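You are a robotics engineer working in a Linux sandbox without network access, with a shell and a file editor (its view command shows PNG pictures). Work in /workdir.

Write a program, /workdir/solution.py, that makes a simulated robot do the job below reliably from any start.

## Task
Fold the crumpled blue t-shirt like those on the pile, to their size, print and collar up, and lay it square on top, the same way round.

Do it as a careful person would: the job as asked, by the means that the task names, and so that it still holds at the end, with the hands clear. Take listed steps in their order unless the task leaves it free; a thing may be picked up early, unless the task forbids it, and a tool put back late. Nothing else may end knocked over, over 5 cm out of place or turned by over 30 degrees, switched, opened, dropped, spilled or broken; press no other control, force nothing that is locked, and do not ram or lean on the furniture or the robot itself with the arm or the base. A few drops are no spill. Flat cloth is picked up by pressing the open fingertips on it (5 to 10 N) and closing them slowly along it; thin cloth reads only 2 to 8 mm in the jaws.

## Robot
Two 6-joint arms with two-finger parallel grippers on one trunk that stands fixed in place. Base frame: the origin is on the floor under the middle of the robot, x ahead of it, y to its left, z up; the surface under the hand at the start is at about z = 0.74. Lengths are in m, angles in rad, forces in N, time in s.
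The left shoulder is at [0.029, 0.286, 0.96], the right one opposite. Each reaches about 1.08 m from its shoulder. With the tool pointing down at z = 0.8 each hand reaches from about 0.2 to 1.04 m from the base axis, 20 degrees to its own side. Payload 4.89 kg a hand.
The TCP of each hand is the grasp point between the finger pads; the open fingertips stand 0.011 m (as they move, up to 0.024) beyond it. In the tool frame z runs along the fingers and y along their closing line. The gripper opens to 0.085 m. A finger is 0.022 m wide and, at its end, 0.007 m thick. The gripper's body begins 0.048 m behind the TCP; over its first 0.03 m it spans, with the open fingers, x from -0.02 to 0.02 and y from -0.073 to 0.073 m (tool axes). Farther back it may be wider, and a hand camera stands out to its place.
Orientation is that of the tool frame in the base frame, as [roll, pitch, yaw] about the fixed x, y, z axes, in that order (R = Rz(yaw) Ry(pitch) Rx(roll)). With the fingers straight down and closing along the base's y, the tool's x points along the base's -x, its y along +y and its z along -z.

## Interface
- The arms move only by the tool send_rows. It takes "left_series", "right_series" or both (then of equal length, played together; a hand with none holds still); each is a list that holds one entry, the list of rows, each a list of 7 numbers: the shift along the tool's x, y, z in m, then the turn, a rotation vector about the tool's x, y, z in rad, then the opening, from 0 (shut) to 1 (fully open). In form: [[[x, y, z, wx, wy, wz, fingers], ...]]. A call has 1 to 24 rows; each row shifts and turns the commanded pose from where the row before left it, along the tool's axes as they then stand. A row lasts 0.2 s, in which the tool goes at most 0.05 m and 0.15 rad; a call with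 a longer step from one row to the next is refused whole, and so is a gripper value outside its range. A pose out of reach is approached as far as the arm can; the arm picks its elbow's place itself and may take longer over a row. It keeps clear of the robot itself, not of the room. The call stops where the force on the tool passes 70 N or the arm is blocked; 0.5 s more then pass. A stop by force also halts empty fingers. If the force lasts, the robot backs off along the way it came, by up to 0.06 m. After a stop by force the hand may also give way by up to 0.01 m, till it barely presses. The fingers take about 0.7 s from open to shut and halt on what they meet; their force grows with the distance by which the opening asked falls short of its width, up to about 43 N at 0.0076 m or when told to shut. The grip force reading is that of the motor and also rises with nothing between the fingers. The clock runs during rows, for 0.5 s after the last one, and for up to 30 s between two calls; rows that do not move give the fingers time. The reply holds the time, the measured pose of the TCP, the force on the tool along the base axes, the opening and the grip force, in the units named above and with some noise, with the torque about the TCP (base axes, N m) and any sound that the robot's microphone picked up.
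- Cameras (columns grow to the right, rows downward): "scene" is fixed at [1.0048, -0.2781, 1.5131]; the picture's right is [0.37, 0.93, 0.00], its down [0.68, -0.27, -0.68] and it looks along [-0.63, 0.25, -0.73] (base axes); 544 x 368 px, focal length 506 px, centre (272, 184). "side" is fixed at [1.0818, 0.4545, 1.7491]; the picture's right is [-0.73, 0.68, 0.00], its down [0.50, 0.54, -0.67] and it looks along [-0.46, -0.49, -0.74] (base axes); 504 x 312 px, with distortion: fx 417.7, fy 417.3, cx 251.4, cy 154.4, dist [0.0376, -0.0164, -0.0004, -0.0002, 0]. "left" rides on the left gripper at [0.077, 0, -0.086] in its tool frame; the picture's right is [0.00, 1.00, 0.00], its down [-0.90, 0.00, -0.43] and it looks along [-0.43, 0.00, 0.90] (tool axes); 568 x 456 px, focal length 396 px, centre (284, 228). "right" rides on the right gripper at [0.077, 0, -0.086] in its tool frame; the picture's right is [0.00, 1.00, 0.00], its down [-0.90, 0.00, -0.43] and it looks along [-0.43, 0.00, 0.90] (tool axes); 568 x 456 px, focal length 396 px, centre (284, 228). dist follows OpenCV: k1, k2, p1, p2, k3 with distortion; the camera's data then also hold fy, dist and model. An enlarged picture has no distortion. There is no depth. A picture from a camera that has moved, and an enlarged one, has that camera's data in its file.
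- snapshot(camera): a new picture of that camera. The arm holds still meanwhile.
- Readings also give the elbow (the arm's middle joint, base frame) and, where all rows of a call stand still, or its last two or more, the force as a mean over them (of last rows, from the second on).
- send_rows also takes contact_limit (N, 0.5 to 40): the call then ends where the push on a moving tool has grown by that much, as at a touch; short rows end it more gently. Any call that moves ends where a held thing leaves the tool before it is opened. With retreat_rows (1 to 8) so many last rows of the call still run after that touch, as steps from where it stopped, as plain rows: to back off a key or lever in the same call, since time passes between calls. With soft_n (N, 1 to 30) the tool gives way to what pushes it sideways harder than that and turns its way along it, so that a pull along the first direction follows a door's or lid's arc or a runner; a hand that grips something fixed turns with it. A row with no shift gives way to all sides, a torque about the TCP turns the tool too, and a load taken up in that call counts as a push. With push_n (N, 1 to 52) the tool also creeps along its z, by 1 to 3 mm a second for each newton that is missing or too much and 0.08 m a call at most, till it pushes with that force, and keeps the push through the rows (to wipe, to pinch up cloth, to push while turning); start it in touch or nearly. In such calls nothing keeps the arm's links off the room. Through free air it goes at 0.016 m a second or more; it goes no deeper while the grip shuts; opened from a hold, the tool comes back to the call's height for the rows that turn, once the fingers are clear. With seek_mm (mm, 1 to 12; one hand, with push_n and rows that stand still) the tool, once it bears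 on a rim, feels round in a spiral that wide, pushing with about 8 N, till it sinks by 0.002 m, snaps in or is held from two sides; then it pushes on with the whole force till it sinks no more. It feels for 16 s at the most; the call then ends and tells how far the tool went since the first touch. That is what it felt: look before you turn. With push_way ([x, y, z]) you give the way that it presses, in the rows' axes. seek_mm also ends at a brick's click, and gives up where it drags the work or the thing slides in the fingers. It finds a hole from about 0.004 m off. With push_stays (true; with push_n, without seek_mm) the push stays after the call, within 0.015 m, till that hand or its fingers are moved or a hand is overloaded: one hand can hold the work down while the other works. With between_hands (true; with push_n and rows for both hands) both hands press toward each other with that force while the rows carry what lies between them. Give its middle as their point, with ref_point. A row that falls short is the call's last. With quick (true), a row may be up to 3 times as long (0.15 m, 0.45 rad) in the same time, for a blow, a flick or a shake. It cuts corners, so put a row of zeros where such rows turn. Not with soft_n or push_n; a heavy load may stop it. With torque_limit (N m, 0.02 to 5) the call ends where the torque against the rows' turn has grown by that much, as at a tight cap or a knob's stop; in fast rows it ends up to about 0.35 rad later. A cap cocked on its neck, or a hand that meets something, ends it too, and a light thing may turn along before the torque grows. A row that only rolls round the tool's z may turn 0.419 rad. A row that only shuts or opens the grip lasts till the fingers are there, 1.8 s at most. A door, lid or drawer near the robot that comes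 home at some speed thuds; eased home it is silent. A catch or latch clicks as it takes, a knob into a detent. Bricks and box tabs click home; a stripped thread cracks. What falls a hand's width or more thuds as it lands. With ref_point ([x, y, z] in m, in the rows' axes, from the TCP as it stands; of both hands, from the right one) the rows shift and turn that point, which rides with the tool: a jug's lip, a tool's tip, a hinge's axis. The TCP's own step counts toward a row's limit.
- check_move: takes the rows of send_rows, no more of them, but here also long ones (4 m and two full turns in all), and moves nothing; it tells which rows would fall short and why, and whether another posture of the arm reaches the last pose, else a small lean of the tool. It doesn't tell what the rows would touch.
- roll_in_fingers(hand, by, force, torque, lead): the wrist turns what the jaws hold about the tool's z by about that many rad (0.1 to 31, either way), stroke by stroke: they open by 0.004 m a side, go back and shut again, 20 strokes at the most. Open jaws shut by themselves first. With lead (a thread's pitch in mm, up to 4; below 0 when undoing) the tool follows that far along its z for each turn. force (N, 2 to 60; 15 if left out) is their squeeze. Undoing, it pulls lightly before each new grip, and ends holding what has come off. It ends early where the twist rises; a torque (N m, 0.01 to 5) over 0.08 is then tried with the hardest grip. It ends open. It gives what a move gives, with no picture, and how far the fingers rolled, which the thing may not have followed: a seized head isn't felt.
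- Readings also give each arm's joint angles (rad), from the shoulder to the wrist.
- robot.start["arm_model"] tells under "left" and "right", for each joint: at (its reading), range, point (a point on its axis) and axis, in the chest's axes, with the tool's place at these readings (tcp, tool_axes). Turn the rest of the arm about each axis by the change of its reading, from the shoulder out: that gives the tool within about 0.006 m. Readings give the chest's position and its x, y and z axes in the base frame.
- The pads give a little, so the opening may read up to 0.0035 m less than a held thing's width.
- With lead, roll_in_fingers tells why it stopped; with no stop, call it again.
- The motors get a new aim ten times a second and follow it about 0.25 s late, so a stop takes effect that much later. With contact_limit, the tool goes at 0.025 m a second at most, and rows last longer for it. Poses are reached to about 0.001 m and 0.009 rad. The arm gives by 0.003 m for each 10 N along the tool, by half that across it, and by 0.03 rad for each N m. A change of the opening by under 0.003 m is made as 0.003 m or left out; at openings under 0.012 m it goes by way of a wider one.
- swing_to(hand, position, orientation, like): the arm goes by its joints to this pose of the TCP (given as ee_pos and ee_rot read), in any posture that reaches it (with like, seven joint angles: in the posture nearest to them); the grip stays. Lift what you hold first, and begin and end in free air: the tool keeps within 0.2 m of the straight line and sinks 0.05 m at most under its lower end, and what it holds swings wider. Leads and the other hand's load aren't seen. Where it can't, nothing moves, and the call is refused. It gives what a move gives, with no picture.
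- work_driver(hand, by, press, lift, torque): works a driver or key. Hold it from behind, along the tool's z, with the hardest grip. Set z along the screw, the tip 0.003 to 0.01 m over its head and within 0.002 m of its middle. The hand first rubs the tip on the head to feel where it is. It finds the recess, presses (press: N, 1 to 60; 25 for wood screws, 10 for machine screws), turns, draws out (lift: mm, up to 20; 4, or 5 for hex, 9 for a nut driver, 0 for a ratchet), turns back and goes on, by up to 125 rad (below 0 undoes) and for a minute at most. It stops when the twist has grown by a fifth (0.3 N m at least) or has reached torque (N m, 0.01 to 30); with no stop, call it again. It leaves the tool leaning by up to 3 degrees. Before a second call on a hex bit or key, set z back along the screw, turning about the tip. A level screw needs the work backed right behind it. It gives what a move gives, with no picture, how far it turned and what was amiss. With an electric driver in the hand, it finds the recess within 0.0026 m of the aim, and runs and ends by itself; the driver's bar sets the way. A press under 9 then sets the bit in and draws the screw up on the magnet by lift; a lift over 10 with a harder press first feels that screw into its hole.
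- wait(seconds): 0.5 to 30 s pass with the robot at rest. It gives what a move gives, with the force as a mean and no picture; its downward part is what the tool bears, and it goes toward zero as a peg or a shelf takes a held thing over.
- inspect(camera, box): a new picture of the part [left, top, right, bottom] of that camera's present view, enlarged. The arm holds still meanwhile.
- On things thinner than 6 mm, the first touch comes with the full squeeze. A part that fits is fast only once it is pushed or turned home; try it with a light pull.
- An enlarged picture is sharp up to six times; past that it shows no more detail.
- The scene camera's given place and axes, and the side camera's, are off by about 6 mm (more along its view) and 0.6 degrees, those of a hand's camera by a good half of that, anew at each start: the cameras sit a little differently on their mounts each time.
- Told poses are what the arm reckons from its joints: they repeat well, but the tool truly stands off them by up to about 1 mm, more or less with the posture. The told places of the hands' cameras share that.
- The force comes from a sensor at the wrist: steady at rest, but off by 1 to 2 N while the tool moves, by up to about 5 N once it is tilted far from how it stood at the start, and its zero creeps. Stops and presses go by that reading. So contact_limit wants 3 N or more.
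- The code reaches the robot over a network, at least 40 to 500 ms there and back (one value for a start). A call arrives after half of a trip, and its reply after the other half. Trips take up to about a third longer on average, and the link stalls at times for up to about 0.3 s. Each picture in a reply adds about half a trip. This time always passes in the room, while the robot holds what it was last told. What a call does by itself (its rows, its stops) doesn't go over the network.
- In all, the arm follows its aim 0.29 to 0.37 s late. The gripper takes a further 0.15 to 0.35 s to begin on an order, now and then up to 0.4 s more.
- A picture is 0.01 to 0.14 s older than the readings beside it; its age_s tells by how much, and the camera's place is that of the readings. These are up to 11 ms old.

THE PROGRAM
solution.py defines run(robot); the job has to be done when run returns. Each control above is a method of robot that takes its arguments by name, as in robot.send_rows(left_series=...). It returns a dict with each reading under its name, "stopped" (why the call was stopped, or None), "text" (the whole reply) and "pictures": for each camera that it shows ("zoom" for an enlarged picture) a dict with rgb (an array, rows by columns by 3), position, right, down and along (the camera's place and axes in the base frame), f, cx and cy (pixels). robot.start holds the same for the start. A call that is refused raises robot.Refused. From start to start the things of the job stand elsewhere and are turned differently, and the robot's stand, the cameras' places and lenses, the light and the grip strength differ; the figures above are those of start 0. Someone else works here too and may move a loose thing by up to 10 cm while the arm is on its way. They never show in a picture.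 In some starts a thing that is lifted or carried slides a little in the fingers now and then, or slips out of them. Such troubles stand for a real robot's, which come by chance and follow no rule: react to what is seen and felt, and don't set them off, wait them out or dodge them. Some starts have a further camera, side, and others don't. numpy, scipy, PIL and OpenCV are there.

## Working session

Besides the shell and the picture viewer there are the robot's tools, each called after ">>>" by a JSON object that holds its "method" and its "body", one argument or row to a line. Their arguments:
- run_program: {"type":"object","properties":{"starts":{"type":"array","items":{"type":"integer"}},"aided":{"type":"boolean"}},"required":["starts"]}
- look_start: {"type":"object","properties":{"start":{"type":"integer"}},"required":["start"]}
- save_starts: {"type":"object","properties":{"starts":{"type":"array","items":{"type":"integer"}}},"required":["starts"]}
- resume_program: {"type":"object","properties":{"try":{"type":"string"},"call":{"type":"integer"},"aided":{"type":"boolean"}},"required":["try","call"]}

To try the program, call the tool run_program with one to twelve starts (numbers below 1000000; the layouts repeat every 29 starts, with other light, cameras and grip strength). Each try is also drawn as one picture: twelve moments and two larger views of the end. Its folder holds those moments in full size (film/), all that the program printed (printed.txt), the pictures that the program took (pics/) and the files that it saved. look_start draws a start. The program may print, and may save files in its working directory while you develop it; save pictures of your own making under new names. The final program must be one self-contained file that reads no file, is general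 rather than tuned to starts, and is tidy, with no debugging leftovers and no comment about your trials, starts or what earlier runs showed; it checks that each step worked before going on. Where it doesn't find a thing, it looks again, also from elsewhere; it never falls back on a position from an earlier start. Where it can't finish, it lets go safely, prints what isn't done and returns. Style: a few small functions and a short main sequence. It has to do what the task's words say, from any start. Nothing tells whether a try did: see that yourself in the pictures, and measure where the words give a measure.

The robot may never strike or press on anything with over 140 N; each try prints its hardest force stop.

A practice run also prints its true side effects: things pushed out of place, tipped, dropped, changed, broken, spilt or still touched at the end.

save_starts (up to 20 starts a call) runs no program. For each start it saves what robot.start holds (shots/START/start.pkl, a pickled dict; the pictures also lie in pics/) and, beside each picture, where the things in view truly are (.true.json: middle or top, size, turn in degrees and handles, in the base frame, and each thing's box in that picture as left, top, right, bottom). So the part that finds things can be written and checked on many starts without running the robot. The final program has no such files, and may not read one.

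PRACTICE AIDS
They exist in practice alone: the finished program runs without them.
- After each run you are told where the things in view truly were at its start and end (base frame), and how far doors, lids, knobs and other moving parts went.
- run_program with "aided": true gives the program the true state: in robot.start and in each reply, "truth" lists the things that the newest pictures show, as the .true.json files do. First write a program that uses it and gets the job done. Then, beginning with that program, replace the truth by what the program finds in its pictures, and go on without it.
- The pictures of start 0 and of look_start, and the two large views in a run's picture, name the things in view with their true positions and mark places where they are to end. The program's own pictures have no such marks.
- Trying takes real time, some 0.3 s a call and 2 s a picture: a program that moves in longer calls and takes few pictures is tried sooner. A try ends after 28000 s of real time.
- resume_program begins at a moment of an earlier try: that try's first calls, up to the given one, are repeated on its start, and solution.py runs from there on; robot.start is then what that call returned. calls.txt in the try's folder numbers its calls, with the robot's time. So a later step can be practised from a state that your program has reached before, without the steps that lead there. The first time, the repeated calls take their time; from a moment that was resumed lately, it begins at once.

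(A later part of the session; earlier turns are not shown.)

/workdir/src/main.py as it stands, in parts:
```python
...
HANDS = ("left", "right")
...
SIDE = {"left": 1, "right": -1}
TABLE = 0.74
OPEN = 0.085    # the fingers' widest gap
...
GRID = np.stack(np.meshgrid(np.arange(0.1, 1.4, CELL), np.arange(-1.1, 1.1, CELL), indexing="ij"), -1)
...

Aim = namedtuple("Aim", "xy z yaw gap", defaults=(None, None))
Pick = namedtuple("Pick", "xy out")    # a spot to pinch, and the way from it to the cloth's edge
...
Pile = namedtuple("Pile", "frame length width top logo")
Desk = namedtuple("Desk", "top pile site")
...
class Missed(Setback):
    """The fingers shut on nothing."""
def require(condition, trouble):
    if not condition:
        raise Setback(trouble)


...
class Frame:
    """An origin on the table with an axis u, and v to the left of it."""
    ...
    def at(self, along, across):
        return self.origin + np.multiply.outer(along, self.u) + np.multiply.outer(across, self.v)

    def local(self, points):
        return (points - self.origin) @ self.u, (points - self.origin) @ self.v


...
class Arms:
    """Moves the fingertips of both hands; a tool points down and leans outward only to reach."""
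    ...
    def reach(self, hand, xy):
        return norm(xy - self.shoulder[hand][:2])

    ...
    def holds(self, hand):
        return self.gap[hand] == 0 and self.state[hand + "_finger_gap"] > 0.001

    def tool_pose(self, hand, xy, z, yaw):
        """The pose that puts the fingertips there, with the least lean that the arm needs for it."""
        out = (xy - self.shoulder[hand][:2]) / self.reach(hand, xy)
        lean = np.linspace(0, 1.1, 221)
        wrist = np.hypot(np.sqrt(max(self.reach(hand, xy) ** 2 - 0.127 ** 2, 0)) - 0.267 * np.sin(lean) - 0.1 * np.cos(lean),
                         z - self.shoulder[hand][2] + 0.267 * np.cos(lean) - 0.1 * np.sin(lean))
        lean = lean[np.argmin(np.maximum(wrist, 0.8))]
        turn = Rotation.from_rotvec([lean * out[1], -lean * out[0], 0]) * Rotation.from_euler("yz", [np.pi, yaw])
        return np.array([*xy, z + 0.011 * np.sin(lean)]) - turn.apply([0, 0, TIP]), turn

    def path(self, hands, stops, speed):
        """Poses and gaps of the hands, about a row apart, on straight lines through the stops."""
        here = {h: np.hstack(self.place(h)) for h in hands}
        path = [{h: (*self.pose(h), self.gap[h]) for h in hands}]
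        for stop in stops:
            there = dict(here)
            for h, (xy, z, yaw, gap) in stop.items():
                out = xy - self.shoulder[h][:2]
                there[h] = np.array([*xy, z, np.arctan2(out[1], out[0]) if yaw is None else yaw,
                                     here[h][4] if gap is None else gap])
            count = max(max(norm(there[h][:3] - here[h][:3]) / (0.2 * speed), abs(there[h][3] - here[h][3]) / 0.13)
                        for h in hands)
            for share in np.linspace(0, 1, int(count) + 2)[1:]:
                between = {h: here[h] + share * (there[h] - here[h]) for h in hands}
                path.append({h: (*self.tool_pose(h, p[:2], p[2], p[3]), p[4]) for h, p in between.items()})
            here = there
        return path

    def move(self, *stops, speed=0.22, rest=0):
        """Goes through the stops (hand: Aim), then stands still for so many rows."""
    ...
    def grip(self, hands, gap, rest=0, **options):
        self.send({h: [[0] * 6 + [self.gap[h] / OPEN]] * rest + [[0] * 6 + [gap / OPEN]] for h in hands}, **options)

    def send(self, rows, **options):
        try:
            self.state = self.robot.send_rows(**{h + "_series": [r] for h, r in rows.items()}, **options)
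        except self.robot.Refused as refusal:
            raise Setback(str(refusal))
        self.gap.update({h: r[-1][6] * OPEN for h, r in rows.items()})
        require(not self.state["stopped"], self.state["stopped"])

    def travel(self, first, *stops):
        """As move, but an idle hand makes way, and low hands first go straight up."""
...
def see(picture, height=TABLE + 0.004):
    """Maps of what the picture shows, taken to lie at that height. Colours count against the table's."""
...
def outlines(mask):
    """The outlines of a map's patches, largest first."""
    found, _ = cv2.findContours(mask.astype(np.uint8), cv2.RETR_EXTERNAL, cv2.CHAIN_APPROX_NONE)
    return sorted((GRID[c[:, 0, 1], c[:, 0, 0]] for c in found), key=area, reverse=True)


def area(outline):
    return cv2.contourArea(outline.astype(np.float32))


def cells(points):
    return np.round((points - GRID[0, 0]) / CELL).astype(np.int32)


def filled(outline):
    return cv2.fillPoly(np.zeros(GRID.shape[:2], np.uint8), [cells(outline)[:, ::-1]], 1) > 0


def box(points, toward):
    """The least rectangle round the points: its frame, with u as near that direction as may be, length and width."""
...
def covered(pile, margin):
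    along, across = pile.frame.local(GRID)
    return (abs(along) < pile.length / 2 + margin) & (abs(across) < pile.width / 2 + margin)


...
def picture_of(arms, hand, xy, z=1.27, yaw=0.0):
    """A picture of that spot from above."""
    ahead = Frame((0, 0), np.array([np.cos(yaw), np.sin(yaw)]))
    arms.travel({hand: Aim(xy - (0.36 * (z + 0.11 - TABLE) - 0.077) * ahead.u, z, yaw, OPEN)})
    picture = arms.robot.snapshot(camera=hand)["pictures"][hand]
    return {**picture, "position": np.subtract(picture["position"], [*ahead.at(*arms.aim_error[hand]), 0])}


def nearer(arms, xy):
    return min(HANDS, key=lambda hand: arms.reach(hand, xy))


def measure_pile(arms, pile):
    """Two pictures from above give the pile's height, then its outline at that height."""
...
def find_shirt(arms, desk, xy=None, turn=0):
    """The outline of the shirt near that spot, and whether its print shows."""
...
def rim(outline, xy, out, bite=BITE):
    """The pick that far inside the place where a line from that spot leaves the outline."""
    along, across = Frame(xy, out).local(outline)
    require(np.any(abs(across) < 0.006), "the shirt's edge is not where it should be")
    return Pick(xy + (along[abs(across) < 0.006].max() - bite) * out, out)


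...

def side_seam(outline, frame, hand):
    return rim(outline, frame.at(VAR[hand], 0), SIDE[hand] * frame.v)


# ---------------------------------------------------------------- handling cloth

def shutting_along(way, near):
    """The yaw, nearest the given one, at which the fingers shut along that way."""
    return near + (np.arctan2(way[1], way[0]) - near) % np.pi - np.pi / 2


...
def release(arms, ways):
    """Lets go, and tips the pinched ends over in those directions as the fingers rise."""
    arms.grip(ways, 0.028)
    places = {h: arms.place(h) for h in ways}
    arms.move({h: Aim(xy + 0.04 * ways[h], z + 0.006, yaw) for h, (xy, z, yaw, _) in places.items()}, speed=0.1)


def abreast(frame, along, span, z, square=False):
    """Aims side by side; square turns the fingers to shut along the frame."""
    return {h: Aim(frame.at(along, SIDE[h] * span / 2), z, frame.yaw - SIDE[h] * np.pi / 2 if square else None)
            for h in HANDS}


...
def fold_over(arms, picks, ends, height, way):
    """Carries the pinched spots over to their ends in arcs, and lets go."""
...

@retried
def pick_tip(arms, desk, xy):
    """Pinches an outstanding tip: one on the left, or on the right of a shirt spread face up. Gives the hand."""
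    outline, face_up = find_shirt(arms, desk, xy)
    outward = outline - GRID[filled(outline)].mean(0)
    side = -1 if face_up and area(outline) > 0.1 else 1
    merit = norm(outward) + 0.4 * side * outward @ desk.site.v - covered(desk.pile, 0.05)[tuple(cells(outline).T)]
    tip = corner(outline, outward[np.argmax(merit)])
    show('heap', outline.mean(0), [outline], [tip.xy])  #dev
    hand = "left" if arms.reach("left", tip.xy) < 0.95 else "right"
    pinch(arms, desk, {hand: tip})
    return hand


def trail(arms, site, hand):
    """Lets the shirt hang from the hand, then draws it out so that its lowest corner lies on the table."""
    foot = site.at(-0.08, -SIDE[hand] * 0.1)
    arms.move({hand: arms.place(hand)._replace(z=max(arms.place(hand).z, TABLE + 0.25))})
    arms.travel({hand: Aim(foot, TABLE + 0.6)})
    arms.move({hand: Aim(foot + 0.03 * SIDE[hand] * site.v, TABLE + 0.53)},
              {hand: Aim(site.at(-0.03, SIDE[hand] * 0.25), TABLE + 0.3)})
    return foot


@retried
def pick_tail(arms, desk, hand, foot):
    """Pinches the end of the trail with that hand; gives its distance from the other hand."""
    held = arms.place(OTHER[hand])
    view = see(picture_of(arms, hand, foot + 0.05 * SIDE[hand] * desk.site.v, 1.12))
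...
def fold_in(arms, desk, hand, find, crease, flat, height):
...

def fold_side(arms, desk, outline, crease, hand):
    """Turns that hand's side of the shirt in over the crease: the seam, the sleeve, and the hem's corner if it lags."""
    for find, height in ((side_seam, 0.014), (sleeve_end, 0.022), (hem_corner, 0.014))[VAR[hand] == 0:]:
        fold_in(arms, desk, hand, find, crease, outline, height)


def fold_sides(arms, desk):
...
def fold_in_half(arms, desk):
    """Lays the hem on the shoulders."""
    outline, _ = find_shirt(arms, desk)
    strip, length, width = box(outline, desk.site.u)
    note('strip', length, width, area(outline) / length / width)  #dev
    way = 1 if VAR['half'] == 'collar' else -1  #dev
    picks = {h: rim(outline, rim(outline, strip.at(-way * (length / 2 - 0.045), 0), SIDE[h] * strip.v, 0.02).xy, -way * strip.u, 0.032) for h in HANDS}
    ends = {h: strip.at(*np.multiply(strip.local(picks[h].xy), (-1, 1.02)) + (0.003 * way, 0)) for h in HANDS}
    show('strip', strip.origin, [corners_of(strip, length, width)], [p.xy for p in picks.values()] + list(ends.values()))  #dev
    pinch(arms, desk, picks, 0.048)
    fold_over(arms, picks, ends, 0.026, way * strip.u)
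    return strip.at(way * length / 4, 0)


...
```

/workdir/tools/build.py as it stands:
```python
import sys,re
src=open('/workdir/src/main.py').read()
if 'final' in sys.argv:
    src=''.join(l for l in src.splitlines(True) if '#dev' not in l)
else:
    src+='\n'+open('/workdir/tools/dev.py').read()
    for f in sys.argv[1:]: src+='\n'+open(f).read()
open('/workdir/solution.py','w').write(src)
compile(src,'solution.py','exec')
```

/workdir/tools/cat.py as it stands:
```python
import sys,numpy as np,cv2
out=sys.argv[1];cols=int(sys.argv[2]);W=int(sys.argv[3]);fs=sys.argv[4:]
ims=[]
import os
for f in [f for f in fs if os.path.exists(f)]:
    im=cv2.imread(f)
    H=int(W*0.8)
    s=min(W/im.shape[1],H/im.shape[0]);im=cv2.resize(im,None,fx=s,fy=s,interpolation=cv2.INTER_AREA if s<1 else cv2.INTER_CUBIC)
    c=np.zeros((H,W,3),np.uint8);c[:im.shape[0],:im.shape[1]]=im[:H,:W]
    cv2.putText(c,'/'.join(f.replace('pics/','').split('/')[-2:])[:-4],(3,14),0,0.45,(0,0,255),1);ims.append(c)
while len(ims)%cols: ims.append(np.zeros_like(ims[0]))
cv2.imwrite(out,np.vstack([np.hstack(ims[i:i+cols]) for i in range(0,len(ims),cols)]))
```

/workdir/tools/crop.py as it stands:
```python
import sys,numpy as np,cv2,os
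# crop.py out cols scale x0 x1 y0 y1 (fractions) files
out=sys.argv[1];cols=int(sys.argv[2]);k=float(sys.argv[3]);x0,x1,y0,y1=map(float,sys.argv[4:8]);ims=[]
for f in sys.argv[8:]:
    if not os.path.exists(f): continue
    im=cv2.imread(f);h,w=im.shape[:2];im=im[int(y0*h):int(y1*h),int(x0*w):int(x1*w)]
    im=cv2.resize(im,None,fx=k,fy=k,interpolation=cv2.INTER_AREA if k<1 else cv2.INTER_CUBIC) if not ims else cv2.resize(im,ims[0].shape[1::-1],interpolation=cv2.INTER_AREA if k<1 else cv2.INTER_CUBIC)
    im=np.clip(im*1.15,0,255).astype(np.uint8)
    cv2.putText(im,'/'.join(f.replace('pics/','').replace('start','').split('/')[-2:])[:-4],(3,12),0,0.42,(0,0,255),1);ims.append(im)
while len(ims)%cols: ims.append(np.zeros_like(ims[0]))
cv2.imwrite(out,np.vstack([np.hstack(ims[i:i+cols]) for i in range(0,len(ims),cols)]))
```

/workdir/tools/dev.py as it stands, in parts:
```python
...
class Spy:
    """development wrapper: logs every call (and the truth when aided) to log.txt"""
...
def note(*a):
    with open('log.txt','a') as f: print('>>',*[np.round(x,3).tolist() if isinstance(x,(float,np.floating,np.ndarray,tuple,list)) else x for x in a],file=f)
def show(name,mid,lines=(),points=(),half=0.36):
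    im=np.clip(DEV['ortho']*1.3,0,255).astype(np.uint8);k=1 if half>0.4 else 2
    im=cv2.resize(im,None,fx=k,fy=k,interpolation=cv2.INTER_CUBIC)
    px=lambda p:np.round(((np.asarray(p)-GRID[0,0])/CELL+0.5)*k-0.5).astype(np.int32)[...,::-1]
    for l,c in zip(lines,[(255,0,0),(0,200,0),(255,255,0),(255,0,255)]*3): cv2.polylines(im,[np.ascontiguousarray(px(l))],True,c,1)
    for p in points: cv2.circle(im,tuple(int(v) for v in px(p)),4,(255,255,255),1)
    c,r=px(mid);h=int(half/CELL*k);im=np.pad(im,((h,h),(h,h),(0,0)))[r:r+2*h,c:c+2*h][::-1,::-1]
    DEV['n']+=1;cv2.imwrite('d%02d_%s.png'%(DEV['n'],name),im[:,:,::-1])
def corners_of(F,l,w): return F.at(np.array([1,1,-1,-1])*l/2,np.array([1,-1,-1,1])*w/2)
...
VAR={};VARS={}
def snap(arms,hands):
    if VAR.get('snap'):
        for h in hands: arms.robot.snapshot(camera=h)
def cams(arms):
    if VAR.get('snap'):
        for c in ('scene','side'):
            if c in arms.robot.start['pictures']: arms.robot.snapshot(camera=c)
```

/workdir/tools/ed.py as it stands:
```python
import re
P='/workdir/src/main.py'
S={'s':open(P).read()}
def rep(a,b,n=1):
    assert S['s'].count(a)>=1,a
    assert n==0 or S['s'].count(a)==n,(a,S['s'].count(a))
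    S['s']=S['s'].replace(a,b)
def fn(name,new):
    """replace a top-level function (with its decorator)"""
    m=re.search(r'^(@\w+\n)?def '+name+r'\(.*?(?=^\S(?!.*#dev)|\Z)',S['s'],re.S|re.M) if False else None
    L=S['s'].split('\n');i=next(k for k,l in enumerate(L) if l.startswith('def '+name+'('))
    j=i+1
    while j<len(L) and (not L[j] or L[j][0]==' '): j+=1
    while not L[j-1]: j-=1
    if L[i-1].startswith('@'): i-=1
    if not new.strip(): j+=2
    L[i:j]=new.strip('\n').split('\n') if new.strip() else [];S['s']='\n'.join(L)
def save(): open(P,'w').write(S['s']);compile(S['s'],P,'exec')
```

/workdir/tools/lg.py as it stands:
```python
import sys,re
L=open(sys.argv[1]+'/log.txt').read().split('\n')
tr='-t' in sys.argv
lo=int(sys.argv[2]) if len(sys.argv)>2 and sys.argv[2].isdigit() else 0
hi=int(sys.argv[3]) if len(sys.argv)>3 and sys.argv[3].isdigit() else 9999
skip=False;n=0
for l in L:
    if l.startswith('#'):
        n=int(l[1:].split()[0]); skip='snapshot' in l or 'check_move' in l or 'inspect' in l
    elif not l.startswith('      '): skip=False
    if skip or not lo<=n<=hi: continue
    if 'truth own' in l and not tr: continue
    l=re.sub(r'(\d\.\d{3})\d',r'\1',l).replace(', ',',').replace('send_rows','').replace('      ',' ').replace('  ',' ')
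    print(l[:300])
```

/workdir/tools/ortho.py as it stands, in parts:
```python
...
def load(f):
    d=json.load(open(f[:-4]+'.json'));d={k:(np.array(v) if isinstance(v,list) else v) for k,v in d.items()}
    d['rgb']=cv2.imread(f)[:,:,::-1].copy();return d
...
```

```bash
cd /workdir && python - <<'E'
import sys;sys.path.insert(0,'tools')
from ed import *
rep('''Aim = namedtuple("Aim", "xy z yaw gap", defaults=(None, None))''','''Aim = namedtuple("Aim", "xy z yaw gap tilt", defaults=(None, None, 0))''')
rep("def tool_pose(self, hand, xy, z, yaw):","def tool_pose(self, hand, xy, z, yaw, tilt):")
rep('''Rotation.from_euler("yz", [np.pi, yaw])''','''Rotation.from_euler("xyz", [tilt, np.pi, yaw])''')
rep("for h, (xy, z, yaw, gap) in stop.items():","for h, (xy, z, yaw, gap, tilt) in stop.items():")
rep("here[h][4] if gap is None else gap])","here[h][4] if gap is None else gap, tilt])")
rep("self.tool_pose(h, p[:2], p[2], p[3]), p[4])","self.tool_pose(h, p[:2], p[2], p[3], p[5]), p[4])")
rep("for h, (xy, z, yaw, _) in places.items()}","for h, (xy, z, yaw, *_) in places.items()}")
fn('pinch','''
def pinch(arms, desk, picks, gap=0.042, tilt=0.0):
    """Presses one fingertip on the cloth (hand: Pick), and sweeps the edge in to it with the other.

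    On many layers, a tilt keeps the sweeping fingertip down on the table."""
    aims, rows = {}, {}
    for h, (xy, out) in picks.items():
        arm = Frame(xy, xy - arms.shoulder[h][:2])
        if arms.reach(h, xy) > 0.9:
            out = arm.v * np.sign(arm.v @ out)
        require(not covered(desk.pile, 0.022)[tuple(cells(np.array([xy, xy + gap * out])).T)].any(),
                "the shirt lies too near the pile")
        yaw = shutting_along(out, arm.yaw - 0.3 * SIDE[h])
        inward = np.sign(out[0] * np.sin(yaw) - out[1] * np.cos(yaw))
        aims[h] = Aim(xy + gap / 2 * out, TABLE + 0.06, yaw, gap, -inward * tilt)
        rows[h] = [[0, float(step * inward * gap / 6), step * tilt * gap / 3 * VAR['dz'], 0, 0, 0, share * gap / OPEN] for step, share in
                   ((0, 1), (0, 1), (0, 1), (1, 0.67), (1, 0.33), (1, 0), (0, 0))]
    arms.travel(aims, {h: aim._replace(z=TABLE + 0.008 + 0.025 * tilt) for h, aim in aims.items()})
    arms.send(rows, push_n=7)
    snap(arms, picks)  #dev
    note('gaps', [arms.state[h + '_finger_gap'] * 1000 for h in picks])  #dev
    if not all(arms.holds(h) for h in picks):
        arms.grip(picks, gap)
        raise Missed("the fingers missed the cloth")
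''')
rep('''def side_seam(outline, frame, hand):
    return rim(outline, frame.at(VAR[hand], 0), SIDE[hand] * frame.v)


''','')
fn('fold_side','''
def fold_side(arms, desk, outline, crease, hand):
    """Turns that hand's side of the shirt in over the crease: the sleeve, then the hem's corner if it lags."""
    for find, height in ((sleeve_end, 0.022), (hem_corner, 0.014)):
        fold_in(arms, desk, hand, find, crease, outline, height)
''')
rep("pinch(arms, desk, picks, 0.048)\n    fold_over","pinch(arms, desk, picks, 0.048, VAR['tilt'])\n    fold_over")
rep("+ (0.003 * way, 0))","- (0.004 * way, 0))")
fn('stack','''
@retried
def stack(arms, desk, xy):
    """Lifts the packet by the ends of its fold, and brushes it down on the pile."""
    pile = measure_pile(arms, desk.pile)
    hand = nearer(arms, pile.frame.origin)
    view = see(picture_of(arms, hand, xy, 1.12), TABLE + 0.012)
    patches = outlines(view.cloth & desk.top & ~covered(pile, 0.012))
    require(patches, "the folded shirt is not in view")
    packet, length, width = box(patches[0], desk.site.u)
    note('packet', length, width, area(patches[0]) / length / width)  #dev
    span = width - 0.044
    way = 1 if VAR['half'] == 'collar' else -1  #dev
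    picks = {h: rim(patches[0], packet.at(0, SIDE[h] * span / 2), -way * packet.u, 0.032) for h in HANDS}
    note('spine', [packet.local(p.xy)[0] for p in picks.values()], np.degrees(packet.yaw))  #dev
    show('packet', packet.origin, [corners_of(packet, length, width)], [p.xy for p in picks.values()], half=0.2)  #dev
    pinch(arms, desk, picks, 0.05, VAR['tilt'])
    arms.move(abreast(packet, -0.07 * way, span, TABLE + 0.12, True),
              abreast(packet, 0.05 * way, span, pile.top + length + 0.02, True),
              abreast(pile.frame, 0.15, span, pile.top + length + 0.02, True), speed=0.16, rest=2)
    cams(arms)  #dev
    arms.move(*(abreast(pile.frame, along, span, pile.top + height, True) for along, height in
                ((0.12, length - 0.03), (0.04, length - 0.08), (-0.06, 0.07), (0.034 - length / 2, 0.028))), speed=0.12)
    arms.grip(HANDS, 0.034)
    view = see(picture_of(arms, hand, pile.frame.origin, 1.12, pile.frame.yaw), pile.top + 0.015)
    show('final', pile.frame.origin, [corners_of(*pile[:3])], [pile.logo], half=0.2)  #dev
    cams(arms)  #dev
''')
save()
E
cat > tools/res.py <<'E'
def resumed(robot,layout,site,aim=(0,0)):
    """dev: Arms and Desk for a resumed try"""
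    s0=_pickle.load(open('/workdir/shots/0/start.pkl','rb'))
    robot.start.setdefault('arm_model',s0['arm_model']); robot.start.setdefault('pictures',{})
    if not robot.start['pictures']: robot.start['pictures']={'scene':0}
    robot=Spy(robot); arms=Arms(robot); arms.aim_error['left']+=aim
    for h in HANDS:
        g=robot.start[h+'_finger_gap']; arms.gap[h]=0 if g<0.012 else min(g,OPEN)
    t=_pickle.load(open('/workdir/tools/tables.pkl','rb'))[layout]
    pile=Pile(Frame(t['pile'],np.array([np.cos(t['yaw']),np.sin(t['yaw'])])),0.239,0.206,0.778,None)
    return arms,Desk(filled(t['box']),pile,Frame(site,np.array([1.,0])))
E
cat > src/r1.py <<'E'
VAR.update(snap=1,half='hem',tilt=0.22,dz=1)
def run(robot):
    arms,desk=resumed(robot,21,(0.59,0.1),(-0.002,0.001))
    stack(arms, desk, fold_in_half(arms, desk))
E
python - <<'E'
import numpy as np
from scipy.spatial.transform import Rotation as R
# sign check: the outer finger must be lower
for out in ([1,0],[-1,0],[0,1]):
    out=np.array(out,float);yaw=0.3+(np.arctan2(out[1],out[0])-0.3)%np.pi-np.pi/2
    inward=np.sign(out[0]*np.sin(yaw)-out[1]*np.cos(yaw))
    r=R.from_euler('xyz',[-inward*0.2,np.pi,yaw]);print(out,'outer finger dir',r.apply([0,-inward,0]).round(2),'fingers',r.apply([0,0,1]).round(2))
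E
```

```text
[1. 0.] outer finger dir [ 0.98 -0.   -0.2 ] fingers [-0.2   0.   -0.98]
[-1.  0.] outer finger dir [-0.98  0.   -0.2 ] fingers [ 0.2   0.   -0.98]
[0. 1.] outer finger dir [ 0.    0.98 -0.2 ] fingers [ 0.   -0.2  -0.98]
```

```bash
cd /workdir && python tools/build.py tools/res.py src/r1.py
```

```text
(no output)
```

>>> {"method": "resume_program", "body": {
  "try": "022_start21",
  "call": 87,
  "aided": true
}}

```text
start 21: the program crashed; ended at 162 s after 3 calls; force stops 0; side effects: none; picture: runs/023_start21/film.png
truly, at the start (base frame, m): blue t-shirt middle [0.462, -0.048, 0.766], its own corners (two of the hem, then the upper outer ends) [[0.406, -0.069, 0.746], [0.435, -0.023, 0.742], [0.471, -0.082, 0.741], [0.467, 0.098, 0.747]], the middle of its top edge [0.504, -0.011, 0.742], 21% lying open; folded blue t-shirt middle [0.443, -0.344, 0.771], turned -89.0 degrees; folded blue t-shirt middle [0.441, -0.352, 0.75], turned -92.0 degrees
truly, at the end (base frame, m): blue t-shirt middle [0.567, 0.093, 0.748], its own corners (two of the hem, then the upper outer ends) [[0.811, 0.142, 0.772], [0.808, 0.038, 0.753], [0.463, 0.063, 0.763], [0.486, 0.141, 0.756]], the middle of its top edge [0.346, 0.105, 0.742], 52% lying open
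Traceback (most recent call last):
  File "solution.py", line 774, in run
    stack(arms, desk, fold_in_half(arms, desk))
                      ~~~~~~~~~~~~^^^^^^^^^^^^
  File "solution.py", line 408, in again
    return step(*args)
  File "solution.py", line 653, in fold_in_half
    pinch(arms, desk, picks, 0.048, VAR['tilt'])
    ~~~~~^^^^^^^^^^^^^^^^^^^^^^^^^^^^^^^^^^^^^^^
  File "solution.py", line 394, in pinch
    arms.travel(aims, {h: aim._replace(z=TABLE + 0.008 + 0.025 * tilt) for h, aim in aims.items()})
    ~~~~~~~~~~~^^^^^^^^^^^^^^^^^^^^^^^^^^^^^^^^^^^^^^^^^^^^^^^^^^^^^^^^^^^^^^^^^^^^^^^^^^^^^^^^^^^^
  File "solution.py", line 152, in travel
    self.move(*rise, first, *stops)
    ~~~~~~~~~^^^^^^^^^^^^^^^^^^^^^^
  File "solution.py", line 131, in move
    require(norm(self.pose(h)[0] - part[-1][h][1]) < 0.025, f"the {h} hand fell short")
    ~~~~~~~^^^^^^^^^^^^^^^^^^^^^^^^^^^^^^^^^^^^^^^^^^^^^^^^^^^^^^^^^^^^^^^^^^^^^^^^^^^^
  File "solution.py", line 40, in require
    raise Setback(trouble)
<run_path>.Setback: the left hand fell short
```

```bash
cd /workdir; cat runs/023_start21/log.txt | cut -c1-600; python tools/cat.py view/a.png 2 700 $(ls runs/023_start21/film/* | tail -2)
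```

```text
      truth own [[0.811, 0.142, 0.772], [0.808, 0.038, 0.753], [0.463, 0.063, 0.763], [0.486, 0.141, 0.756]] neck [0.346, 0.105, 0.742] open 0.52 top 0.789 {}
>> layout 21 {'snap': 1, 'half': 'hem', 'tilt': 0.22, 'dz': 1}
#1 t=156.7 real=1/1 send_rows [1]   L [0.4364, 0.0997, 1.2939] F[-0.1, -0.2, 0.2] gap 0.0848 0.1 | R [0.4501, -0.2994, 1.074] F[-0.1, 0.0, -0.3] gap 0.028 0.2
      truth own [[0.811, 0.142, 0.772], [0.808, 0.038, 0.753], [0.463, 0.063, 0.763], [0.486, 0.141, 0.756]] neck [0.346, 0.105, 0.742] open 0.52 top 0.789 {}
#2 t=None real=1/2 snapshot  {'camera': 'left'}  
      note taken
      truth own [[0.811, 0.142, 0.772], [0.808, 0.038, 0.753], [0.463, 0.063, 0.763], [0.486, 0.141, 0.756]] neck [0.346, 0.105, 0.742] open 0.52 top 0.789 {}
>> strip 0.498 0.205 0.908
#3 t=161.8 real=4/6 send_rows [16]   L [0.831, 0.1488, 0.8252] F[-0.3, -0.2, 1.1] gap 0.0476 0.0 | R [0.8219, 0.0022, 0.827] F[0.2, 0.3, -0.6] gap 0.0468 0.1
      note right hand out of reach, approached as far as the arm can: row 14 (row 14: joint 3 at its end (1 is at the shoulder); short by 0.01 m and 0.017 rad)
      truth own [[0.811, 0.142, 0.772], [0.808, 0.038, 0.753], [0.463, 0.063, 0.763], [0.486, 0.141, 0.756]] neck [0.346, 0.105, 0.742] open 0.52 top 0.789 {}
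```

View /workdir/view/a.png

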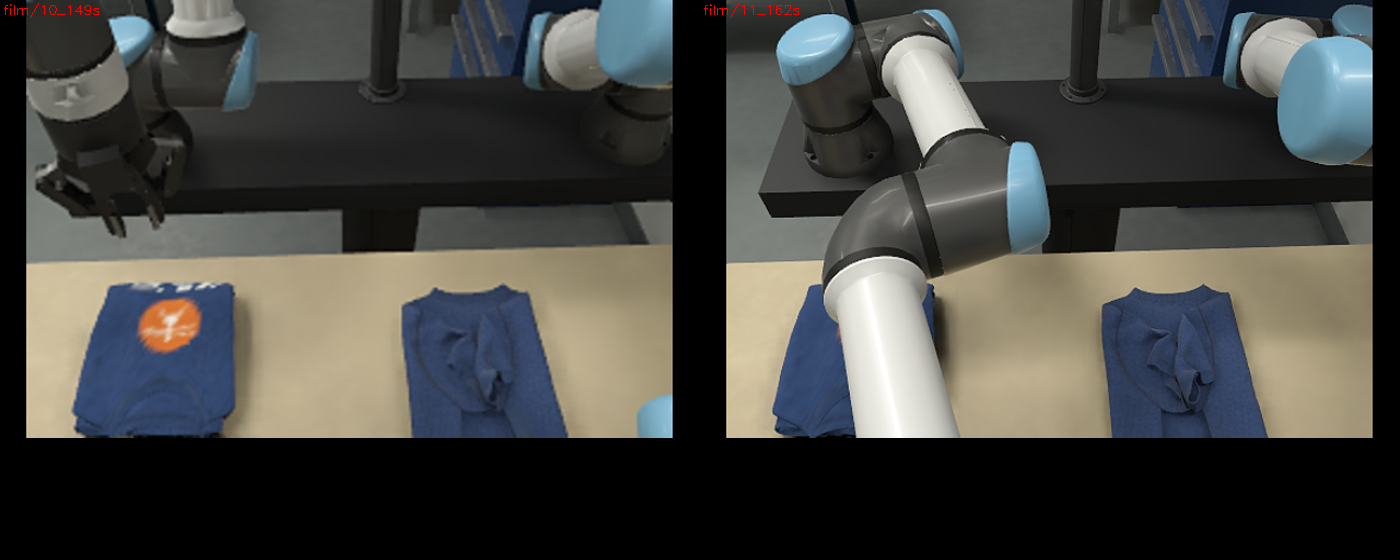

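```bash
cd /workdir && python - <<'E'
import sys;sys.path.insert(0,'tools')
from ed import *
fn('fold_in_half','''
def strip_frame(outline, site):
    """The frame midway between a strip's ends, with u through the middles of its halves, and its length."""
    cloth = GRID[filled(outline)]
    far = site.local(cloth)[0] > site.local(cloth)[0].mean()
    frame = Frame(cloth.mean(0), cloth[far].mean(0) - cloth[~far].mean(0))
    along, across = frame.local(outline)
    hem = np.median(along[(along > 0.1) & (abs(across) < 0.07)])
    return Frame(frame.at((hem + along.min()) / 2, 0), frame.u), hem - along.min()


@retried
def fold_in_half(arms, desk):
    """Lays the collar on the hem."""
    outline, _ = find_shirt(arms, desk)
    strip, length = strip_frame(outline, desk.site)
    note('strip', length, np.ptp(strip.local(outline)[1]), area(outline) / length, np.degrees(strip.yaw - box(outline, strip.u)[0].yaw))  #dev
    sides = {h: rim(outline, strip.at(0.06 - length / 2, 0), SIDE[h] * strip.v, 0.02) for h in HANDS}
    picks = {h: rim(outline, sides[h].xy, -strip.u, 0.032) for h in HANDS}
    ends = {h: strip.at(*np.multiply(strip.local(picks[h].xy), (-1, 1.02))) for h in HANDS}
    show('strip', strip.origin, [corners_of(strip, length, desk.pile.width)], [p.xy for p in picks.values()] + list(ends.values()))  #dev
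    pinch(arms, desk, picks, 0.048, VAR['tilt'])
    fold_over(arms, picks, ends, 0.026, strip.u)
    return strip.at(length / 4, 0)
''')
rep('''    way = 1 if VAR['half'] == 'collar' else -1  #dev
    picks = {h: rim(patches[0], packet.at(0, SIDE[h] * span / 2), -way * packet.u, 0.032) for h in HANDS}''','''    picks = {h: rim(patches[0], packet.at(0, SIDE[h] * span / 2), -packet.u, 0.032) for h in HANDS}''')
rep("-0.07 * way","-0.07");rep("0.05 * way, span, pile","0.05, span, pile")
save()
E
python tools/build.py tools/res.py src/r1.py
```

```text
(no output)
```

>>> {"method": "resume_program", "body": {
  "try": "022_start21",
  "call": 87,
  "aided": true
}}

```text
start 21: the program ran to its end; ended at 213 s after 28 calls; force stops 0; side effects: none; picture: runs/024_start21/film.png
truly, at the start (base frame, m): blue t-shirt middle [0.462, -0.048, 0.766], its own corners (two of the hem, then the upper outer ends) [[0.406, -0.069, 0.746], [0.435, -0.023, 0.742], [0.471, -0.082, 0.741], [0.467, 0.098, 0.747]], the middle of its top edge [0.504, -0.011, 0.742], 21% lying open; folded blue t-shirt middle [0.443, -0.344, 0.771], turned -89.0 degrees; folded blue t-shirt middle [0.441, -0.352, 0.75], turned -92.0 degrees
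truly, at the end (base frame, m): blue t-shirt middle [0.429, -0.353, 0.793], its own corners (two of the hem, then the upper outer ends) [[0.532, -0.294, 0.792], [0.52, -0.407, 0.798], [0.458, -0.429, 0.79], [0.432, -0.255, 0.792]], the middle of its top edge [0.554, -0.364, 0.783], 30% lying open; folded blue t-shirt middle [0.443, -0.344, 0.771], turned -89.0 degrees; folded blue t-shirt middle [0.441, -0.352, 0.75], turned -92.0 degrees
```

```bash
cd /workdir; python tools/lg.py runs/024_start21 0 99 -t | cut -c1-200; python tools/cat.py view/a.png 3 620 runs/024_start21/d0[134]* runs/024_start21/pics/*scene.png runs/024_start21/pics/*side.png
```

```text
 truth own [[0.811,0.142,0.772],[0.808,0.038,0.753],[0.463,0.063,0.763],[0.486,0.141,0.756]] neck [0.346,0.105,0.742] open 0.52 top 0.789 {}
>> layout 21 {'snap': 1,'half': 'hem','tilt': 0.22,'dz': 1}
#1 t=156.7 real=1/1 [1]  L [0.436,0.099,1.294] F[-0.2,-0.2,0.2] gap 0.084 0.1 | R [0.450,-0.299,1.074] F[0.0,-0.2,-0.5] gap 0.028 0.2
 truth own [[0.811,0.142,0.772],[0.808,0.038,0.753],[0.463,0.063,0.763],[0.486,0.141,0.756]] neck [0.346,0.105,0.742] open 0.52 top 0.789 {}
>> strip 0.49 0.21 0.189 -1.142
#3 t=161.6 real=7/9 [15]  L [0.346,0.175,0.777] F[-0.2,-0.4,-0.1] gap 0.047 0.0 | R [0.363,0.015,0.777] F[-0.3,-0.9,-0.1] gap 0.048 0.1
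 truth own [[0.811,0.142,0.772],[0.808,0.038,0.753],[0.463,0.063,0.763],[0.486,0.141,0.756]] neck [0.346,0.105,0.742] open 0.52 top 0.789 {}
#4 t=165.0 real=25/34 [7] {'push_n': 7} L [0.375,0.173,0.767] F[0.9,0.1,8.0] gap 0.005 26.9 | R [0.392,0.014,0.765] F[0.7,-0.6,8.1] gap 0.004 37.2
 truth own [[0.811,0.151,0.769],[0.807,0.038,0.753],[0.462,0.065,0.763],[0.481,0.142,0.756]] neck [0.369,0.104,0.756] open 0.49 top 0.789 {}
>> gaps [5.6,4.0]
#7 t=171.2 real=44/86 [24]  L [0.783,0.159,0.803] F[-0.8,-0.7,1.0] gap 0.005 26.4 | R [0.753,-0.000,0.802] F[-0.2,0.2,-0.5] gap 0.003 36.8
 truth own [[0.803,0.145,0.765],[0.803,0.036,0.753],[0.726,0.01,0.748],[0.694,0.175,0.749]] neck [0.757,0.094,0.795] open 0.26 top 0.801 {}
#8 t=172.3 real=10/95 [1]  L [0.788,0.160,0.782] F[-0.2,-0.8,1.8] gap 0.005 26.1 | R [0.757,-0.000,0.783] F[0.2,0.2,0.8] gap 0.003 37.1
 truth own [[0.801,0.143,0.755],[0.802,0.037,0.754],[0.726,0.012,0.748],[0.694,0.175,0.749]] neck [0.761,0.094,0.775] open 0.26 top 0.782 {}
#9 t=173.9 real=11/106 [1]  L [0.788,0.160,0.782] F[-0.2,0.0,0.6] gap 0.027 0.0 | R [0.757,-0.000,0.782] F[0.1,-0.2,-0.6] gap 0.028 0.1
 truth own [[0.796,0.142,0.759],[0.803,0.04,0.753],[0.726,0.013,0.748],[0.693,0.174,0.749]] neck [0.766,0.09,0.775] open 0.26 top 0.798 {}
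#10 t=175.3 real=8/115 [3]  L [0.827,0.159,0.787] F[-0.4,-0.4,0.3] gap 0.027 0.1 | R [0.796,-0.002,0.788] F[-0.1,-0.3,-0.6] gap 0.028 0.2
 truth own [[0.801,0.14,0.754],[0.806,0.041,0.751],[0.726,0.013,0.749],[0.693,0.175,0.749]] neck [0.827,0.085,0.743] open 0.27 top 0.779 {}
#11 t=179.4 real=10/124 [16]  L [0.448,0.301,1.072] F[-0.1,-0.1,0.5] gap 0.027 0.0 | R [0.340,-0.285,1.140] F[-0.5,0.5,-0.9] gap 0.084 0.1
 truth own [[0.801,0.14,0.755],[0.806,0.041,0.752],[0.726,0.013,0.749],[0.693,0.175,0.749]] neck [0.827,0.085,0.742] open 0.27 top 0.778 {}
#13 t=181.3 real=2/127 [3]  L [0.450,0.300,1.073] F[-0.1,0.0,0.1] gap 0.027 0.2 | R [0.345,-0.406,1.144] F[-0.7,0.2,-0.7] gap 0.084 0.0
 truth own [[0.801,0.14,0.755],[0.806,0.041,0.752],[0.726,0.013,0.749],[0.693,0.175,0.749]] neck [0.827,0.085,0.742] open 0.27 top 0.778 {}
>> pile [0.438,-0.345] -0.0 0.238 0.207 0.772 [-0.035,0.007]
#15 t=186.1 real=4/132 [13]  L [0.450,0.466,1.074] F[-0.3,-0.3,0.2] gap 0.027 0.0 | R [0.603,0.084,1.142] F[-0.4,-0.5,-1.1] gap 0.084 0.0
 truth own [[0.801,0.14,0.755],[0.806,0.041,0.752],[0.726,0.013,0.749],[0.693,0.175,0.749]] neck [0.827,0.085,0.742] open 0.27 top 0.778 {}
>> packet 0.246 0.209 0.886
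>> spine [-0.088,-0.075] -5.194
#17 t=191.4 real=11/145 [16]  L [0.601,0.185,0.775] F[-0.6,0.1,-0.1] gap 0.048 0.0 | R [0.598,0.020,0.776] F[-0.1,-0.7,-0.2] gap 0.05 0.0
 truth own [[0.801,0.14,0.755],[0.806,0.041,0.752],[0.726,0.013,0.749],[0.693,0.175,0.749]] neck [0.827,0.085,0.743] open 0.27 top 0.777 {}
#18 t=194.4 real=27/172 [7] {'push_n': 7} L [0.629,0.182,0.770] F[-2.2,-0.3,8.0] gap 0.006 36.5 | R [0.627,0.018,0.769] F[0.7,0.4,7.2] gap 0.008 25.4
 truth own [[0.803,0.142,0.754],[0.809,0.041,0.752],[0.729,0.012,0.749],[0.695,0.174,0.749]] neck [0.829,0.088,0.743] open 0.24 top 0.777 {}
>> gaps [6.4,8.8]
#21 t=200.8 real=57/235 [24]  L [0.625,-0.176,1.057] F[-0.2,-0.2,-0.2] gap 0.006 36.8 | R [0.622,-0.341,1.057] F[-0.1,0.7,-1.0] gap 0.007 22.6
 truth own [[0.642,-0.212,0.838],[0.632,-0.32,0.839],[0.628,-0.344,0.924],[0.628,-0.176,0.953]] neck [0.656,-0.274,0.826] open 0.09 top 1.061 {}
#22 t=202.5 real=17/252 [5]  L [0.587,-0.260,1.059] F[0.2,0.0,-0.2] gap 0.006 36.7 | R [0.589,-0.427,1.058] F[-0.5,0.2,-1.2] gap 0.007 22.4
 truth own [[0.598,-0.3,0.84],[0.59,-0.405,0.839],[0.59,-0.43,0.924],[0.59,-0.264,0.955]] neck [0.612,-0.357,0.826] open 0.08 top 1.062 {}
#24 t=206.8 real=35/290 [16]  L [0.349,-0.263,0.824] F[0.4,-0.4,0.8] gap 0.006 36.5 | R [0.348,-0.427,0.825] F[-0.1,0.1,-0.7] gap 0.007 22.5
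 truth own [[0.531,-0.293,0.793],[0.519,-0.407,0.798],[0.457,-0.429,0.79],[0.431,-0.255,0.792]] neck [0.554,-0.364,0.783] open 0.27 top 0.829 {}
#25 t=208.3 real=12/302 [1]  L [0.349,-0.263,0.824] F[-0.2,-0.3,0.5] gap 0.034 0.2 | R [0.348,-0.427,0.825] F[-0.6,0.0,-0.7] gap 0.033 0.1
 truth own [[0.532,-0.294,0.792],[0.52,-0.407,0.798],[0.458,-0.429,0.79],[0.433,-0.255,0.792]] neck [0.554,-0.364,0.783] open 0.28 top 0.825 {}
#26 t=212.3 real=13/316 [16]  L [0.450,0.300,1.075] F[0.2,-0.3,0.3] gap 0.034 0.1 | R [0.337,-0.344,1.144] F[-0.4,-0.3,-0.7] gap 0.085 0.0
 truth own [[0.532,-0.294,0.792],[0.52,-0.407,0.798],[0.458,-0.429,0.79],[0.432,-0.255,0.792]] neck [0.554,-0.364,0.783] open 0.3 top 0.818 {}
```

View /workdir/view/a.png

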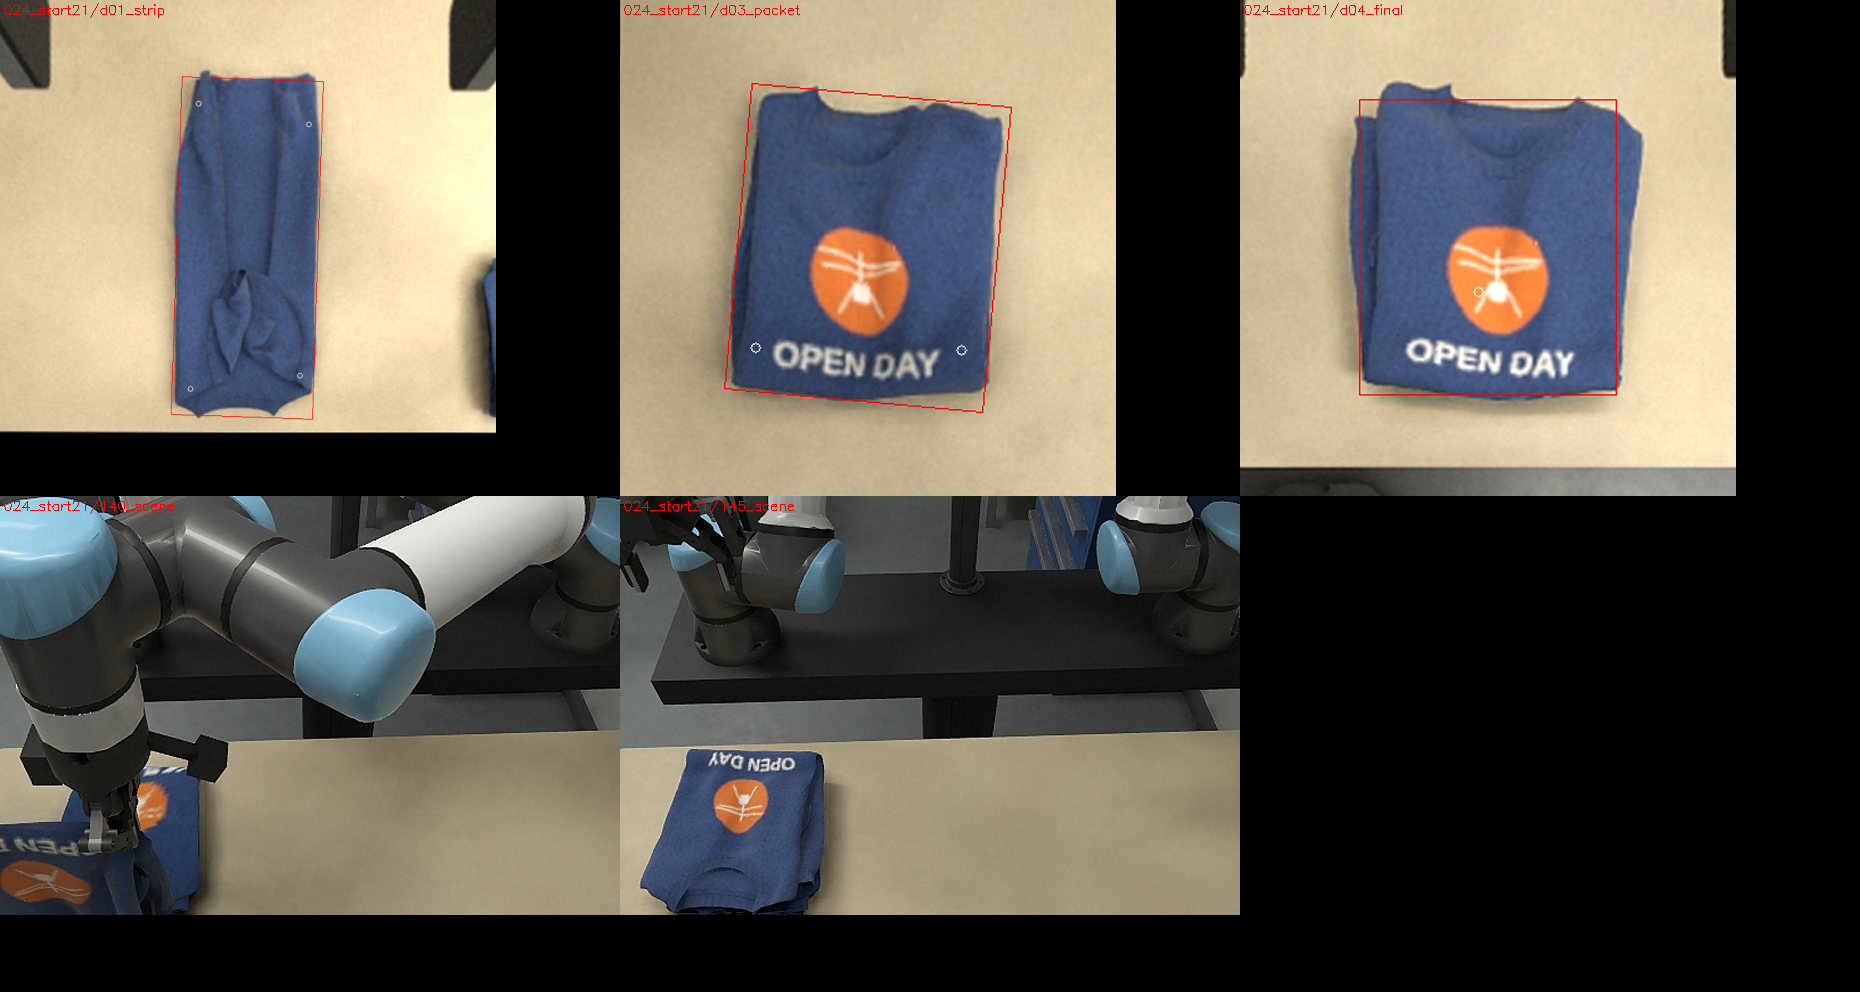

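```bash
cd /workdir && python tools/crop.py view/a.png 8 0.36 0.03 0.97 0.03 0.97 $(for r in 022_start12 022_start16 022_start2 022_start21 022_start24 022_start5 021_start0 021_start12 021_start2 021_start21 021_start16 021_start24 020_start2 020_start21 020_start16 020_start0; do ls runs/$r/d*hem.png | tail -1; ls runs/$r/d*flat.png | tail -1; done)
```

```text
(no output)
```

View /workdir/view/a.png

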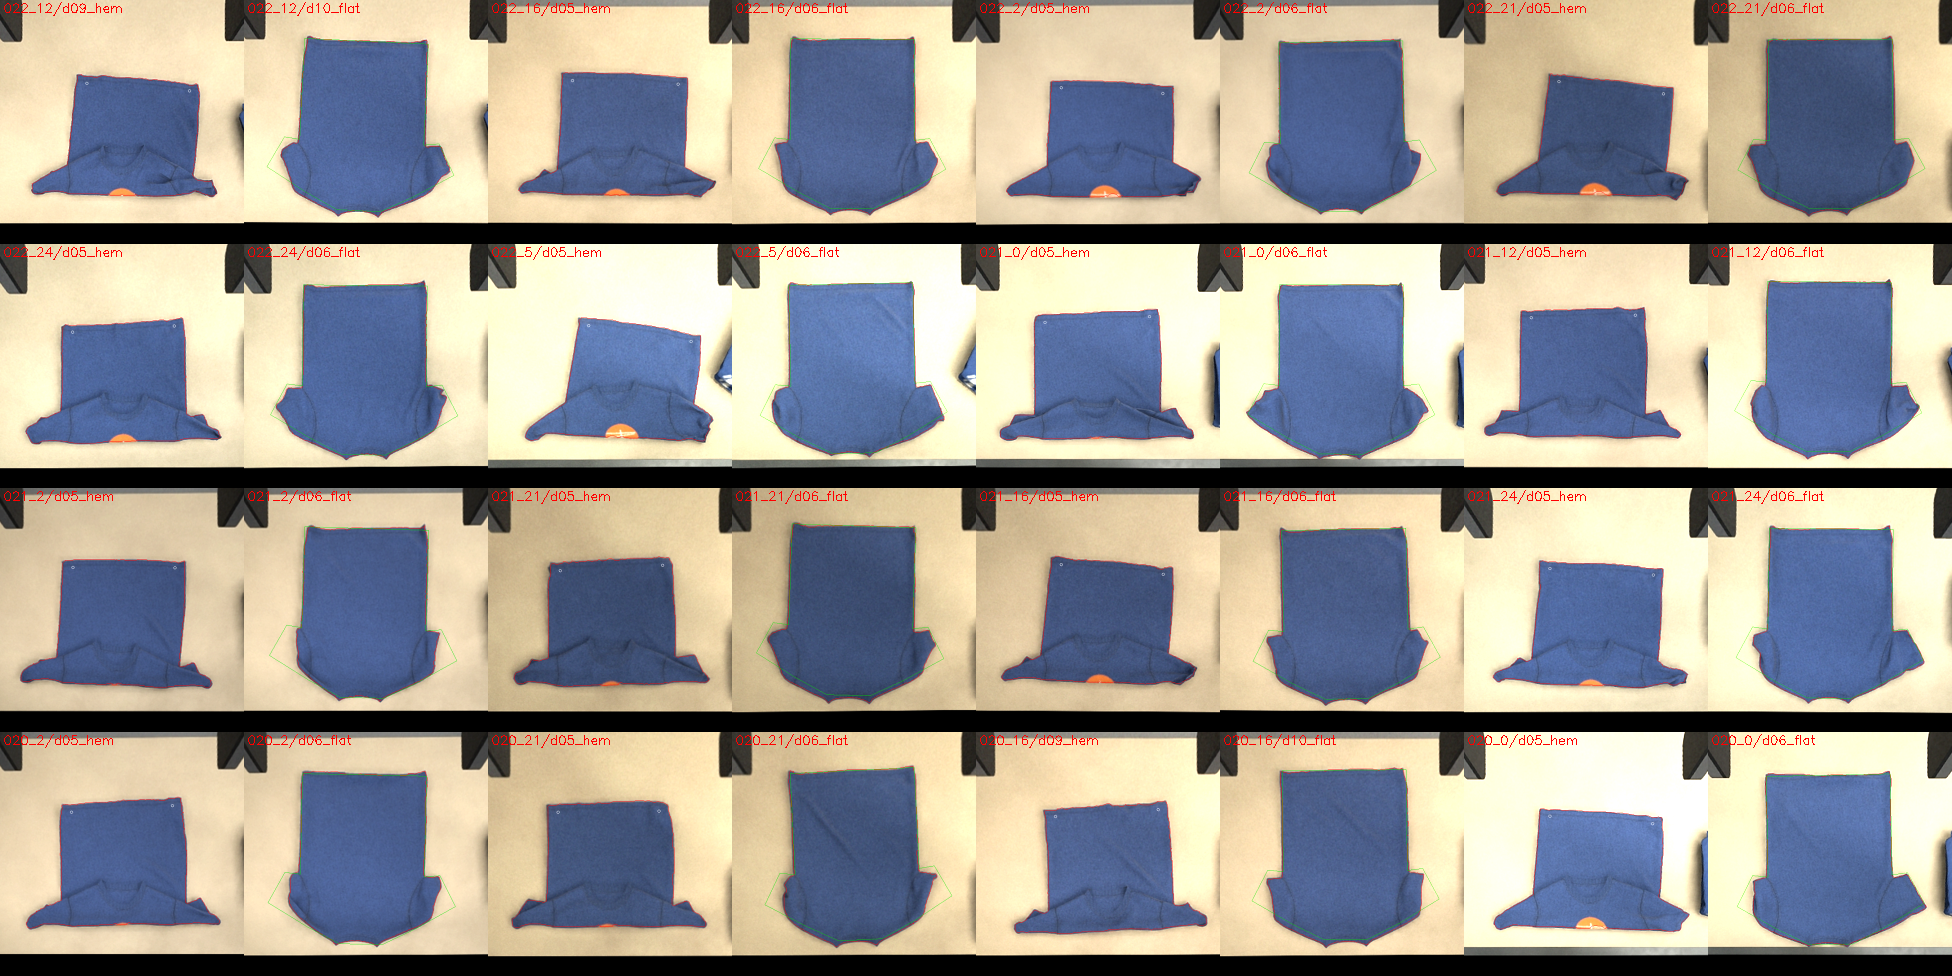

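```bash
cd /workdir && ls runs/022_start21/pics | tr '\n' ' ' | sed 's/[0-9]*_[a-z]*.json//g'; python tools/crop.py view/a.png 4 1.3 0.22 0.78 0.5 0.95 runs/022_start21/d0[789]* runs/022_start21/d10* runs/022_start24/d0[789]* runs/022_start24/d10*  runs/020_start12/d0[789]* runs/020_start12/d10*
```

```text
 000_left.png  000_right.png  000_scene.png  000_side.png  002_left.png  003_right.png  006_right.png  008_right.png  010_right.png  015_left.png  021_right.png  025_right.png  039_left.png  041_left.png  045_left.png  046_right.png  062_left.png  064_left.png  067_left.png  069_left.png  071_left.png  075_right.png  082_left.png  086_right.png  092_left.png  096_left.png  102_left.png  105_left.png  111_left.png  115_left.png  116_right.png  122_right.png  124_right.png  127_right.png  130_left.png  131_right.png  135_right.png  137_right.png  139_right.png  143_left.png  144_right.png  147_right.png  150_right.png  152_right.png  155_left.png  156_right.png 
```

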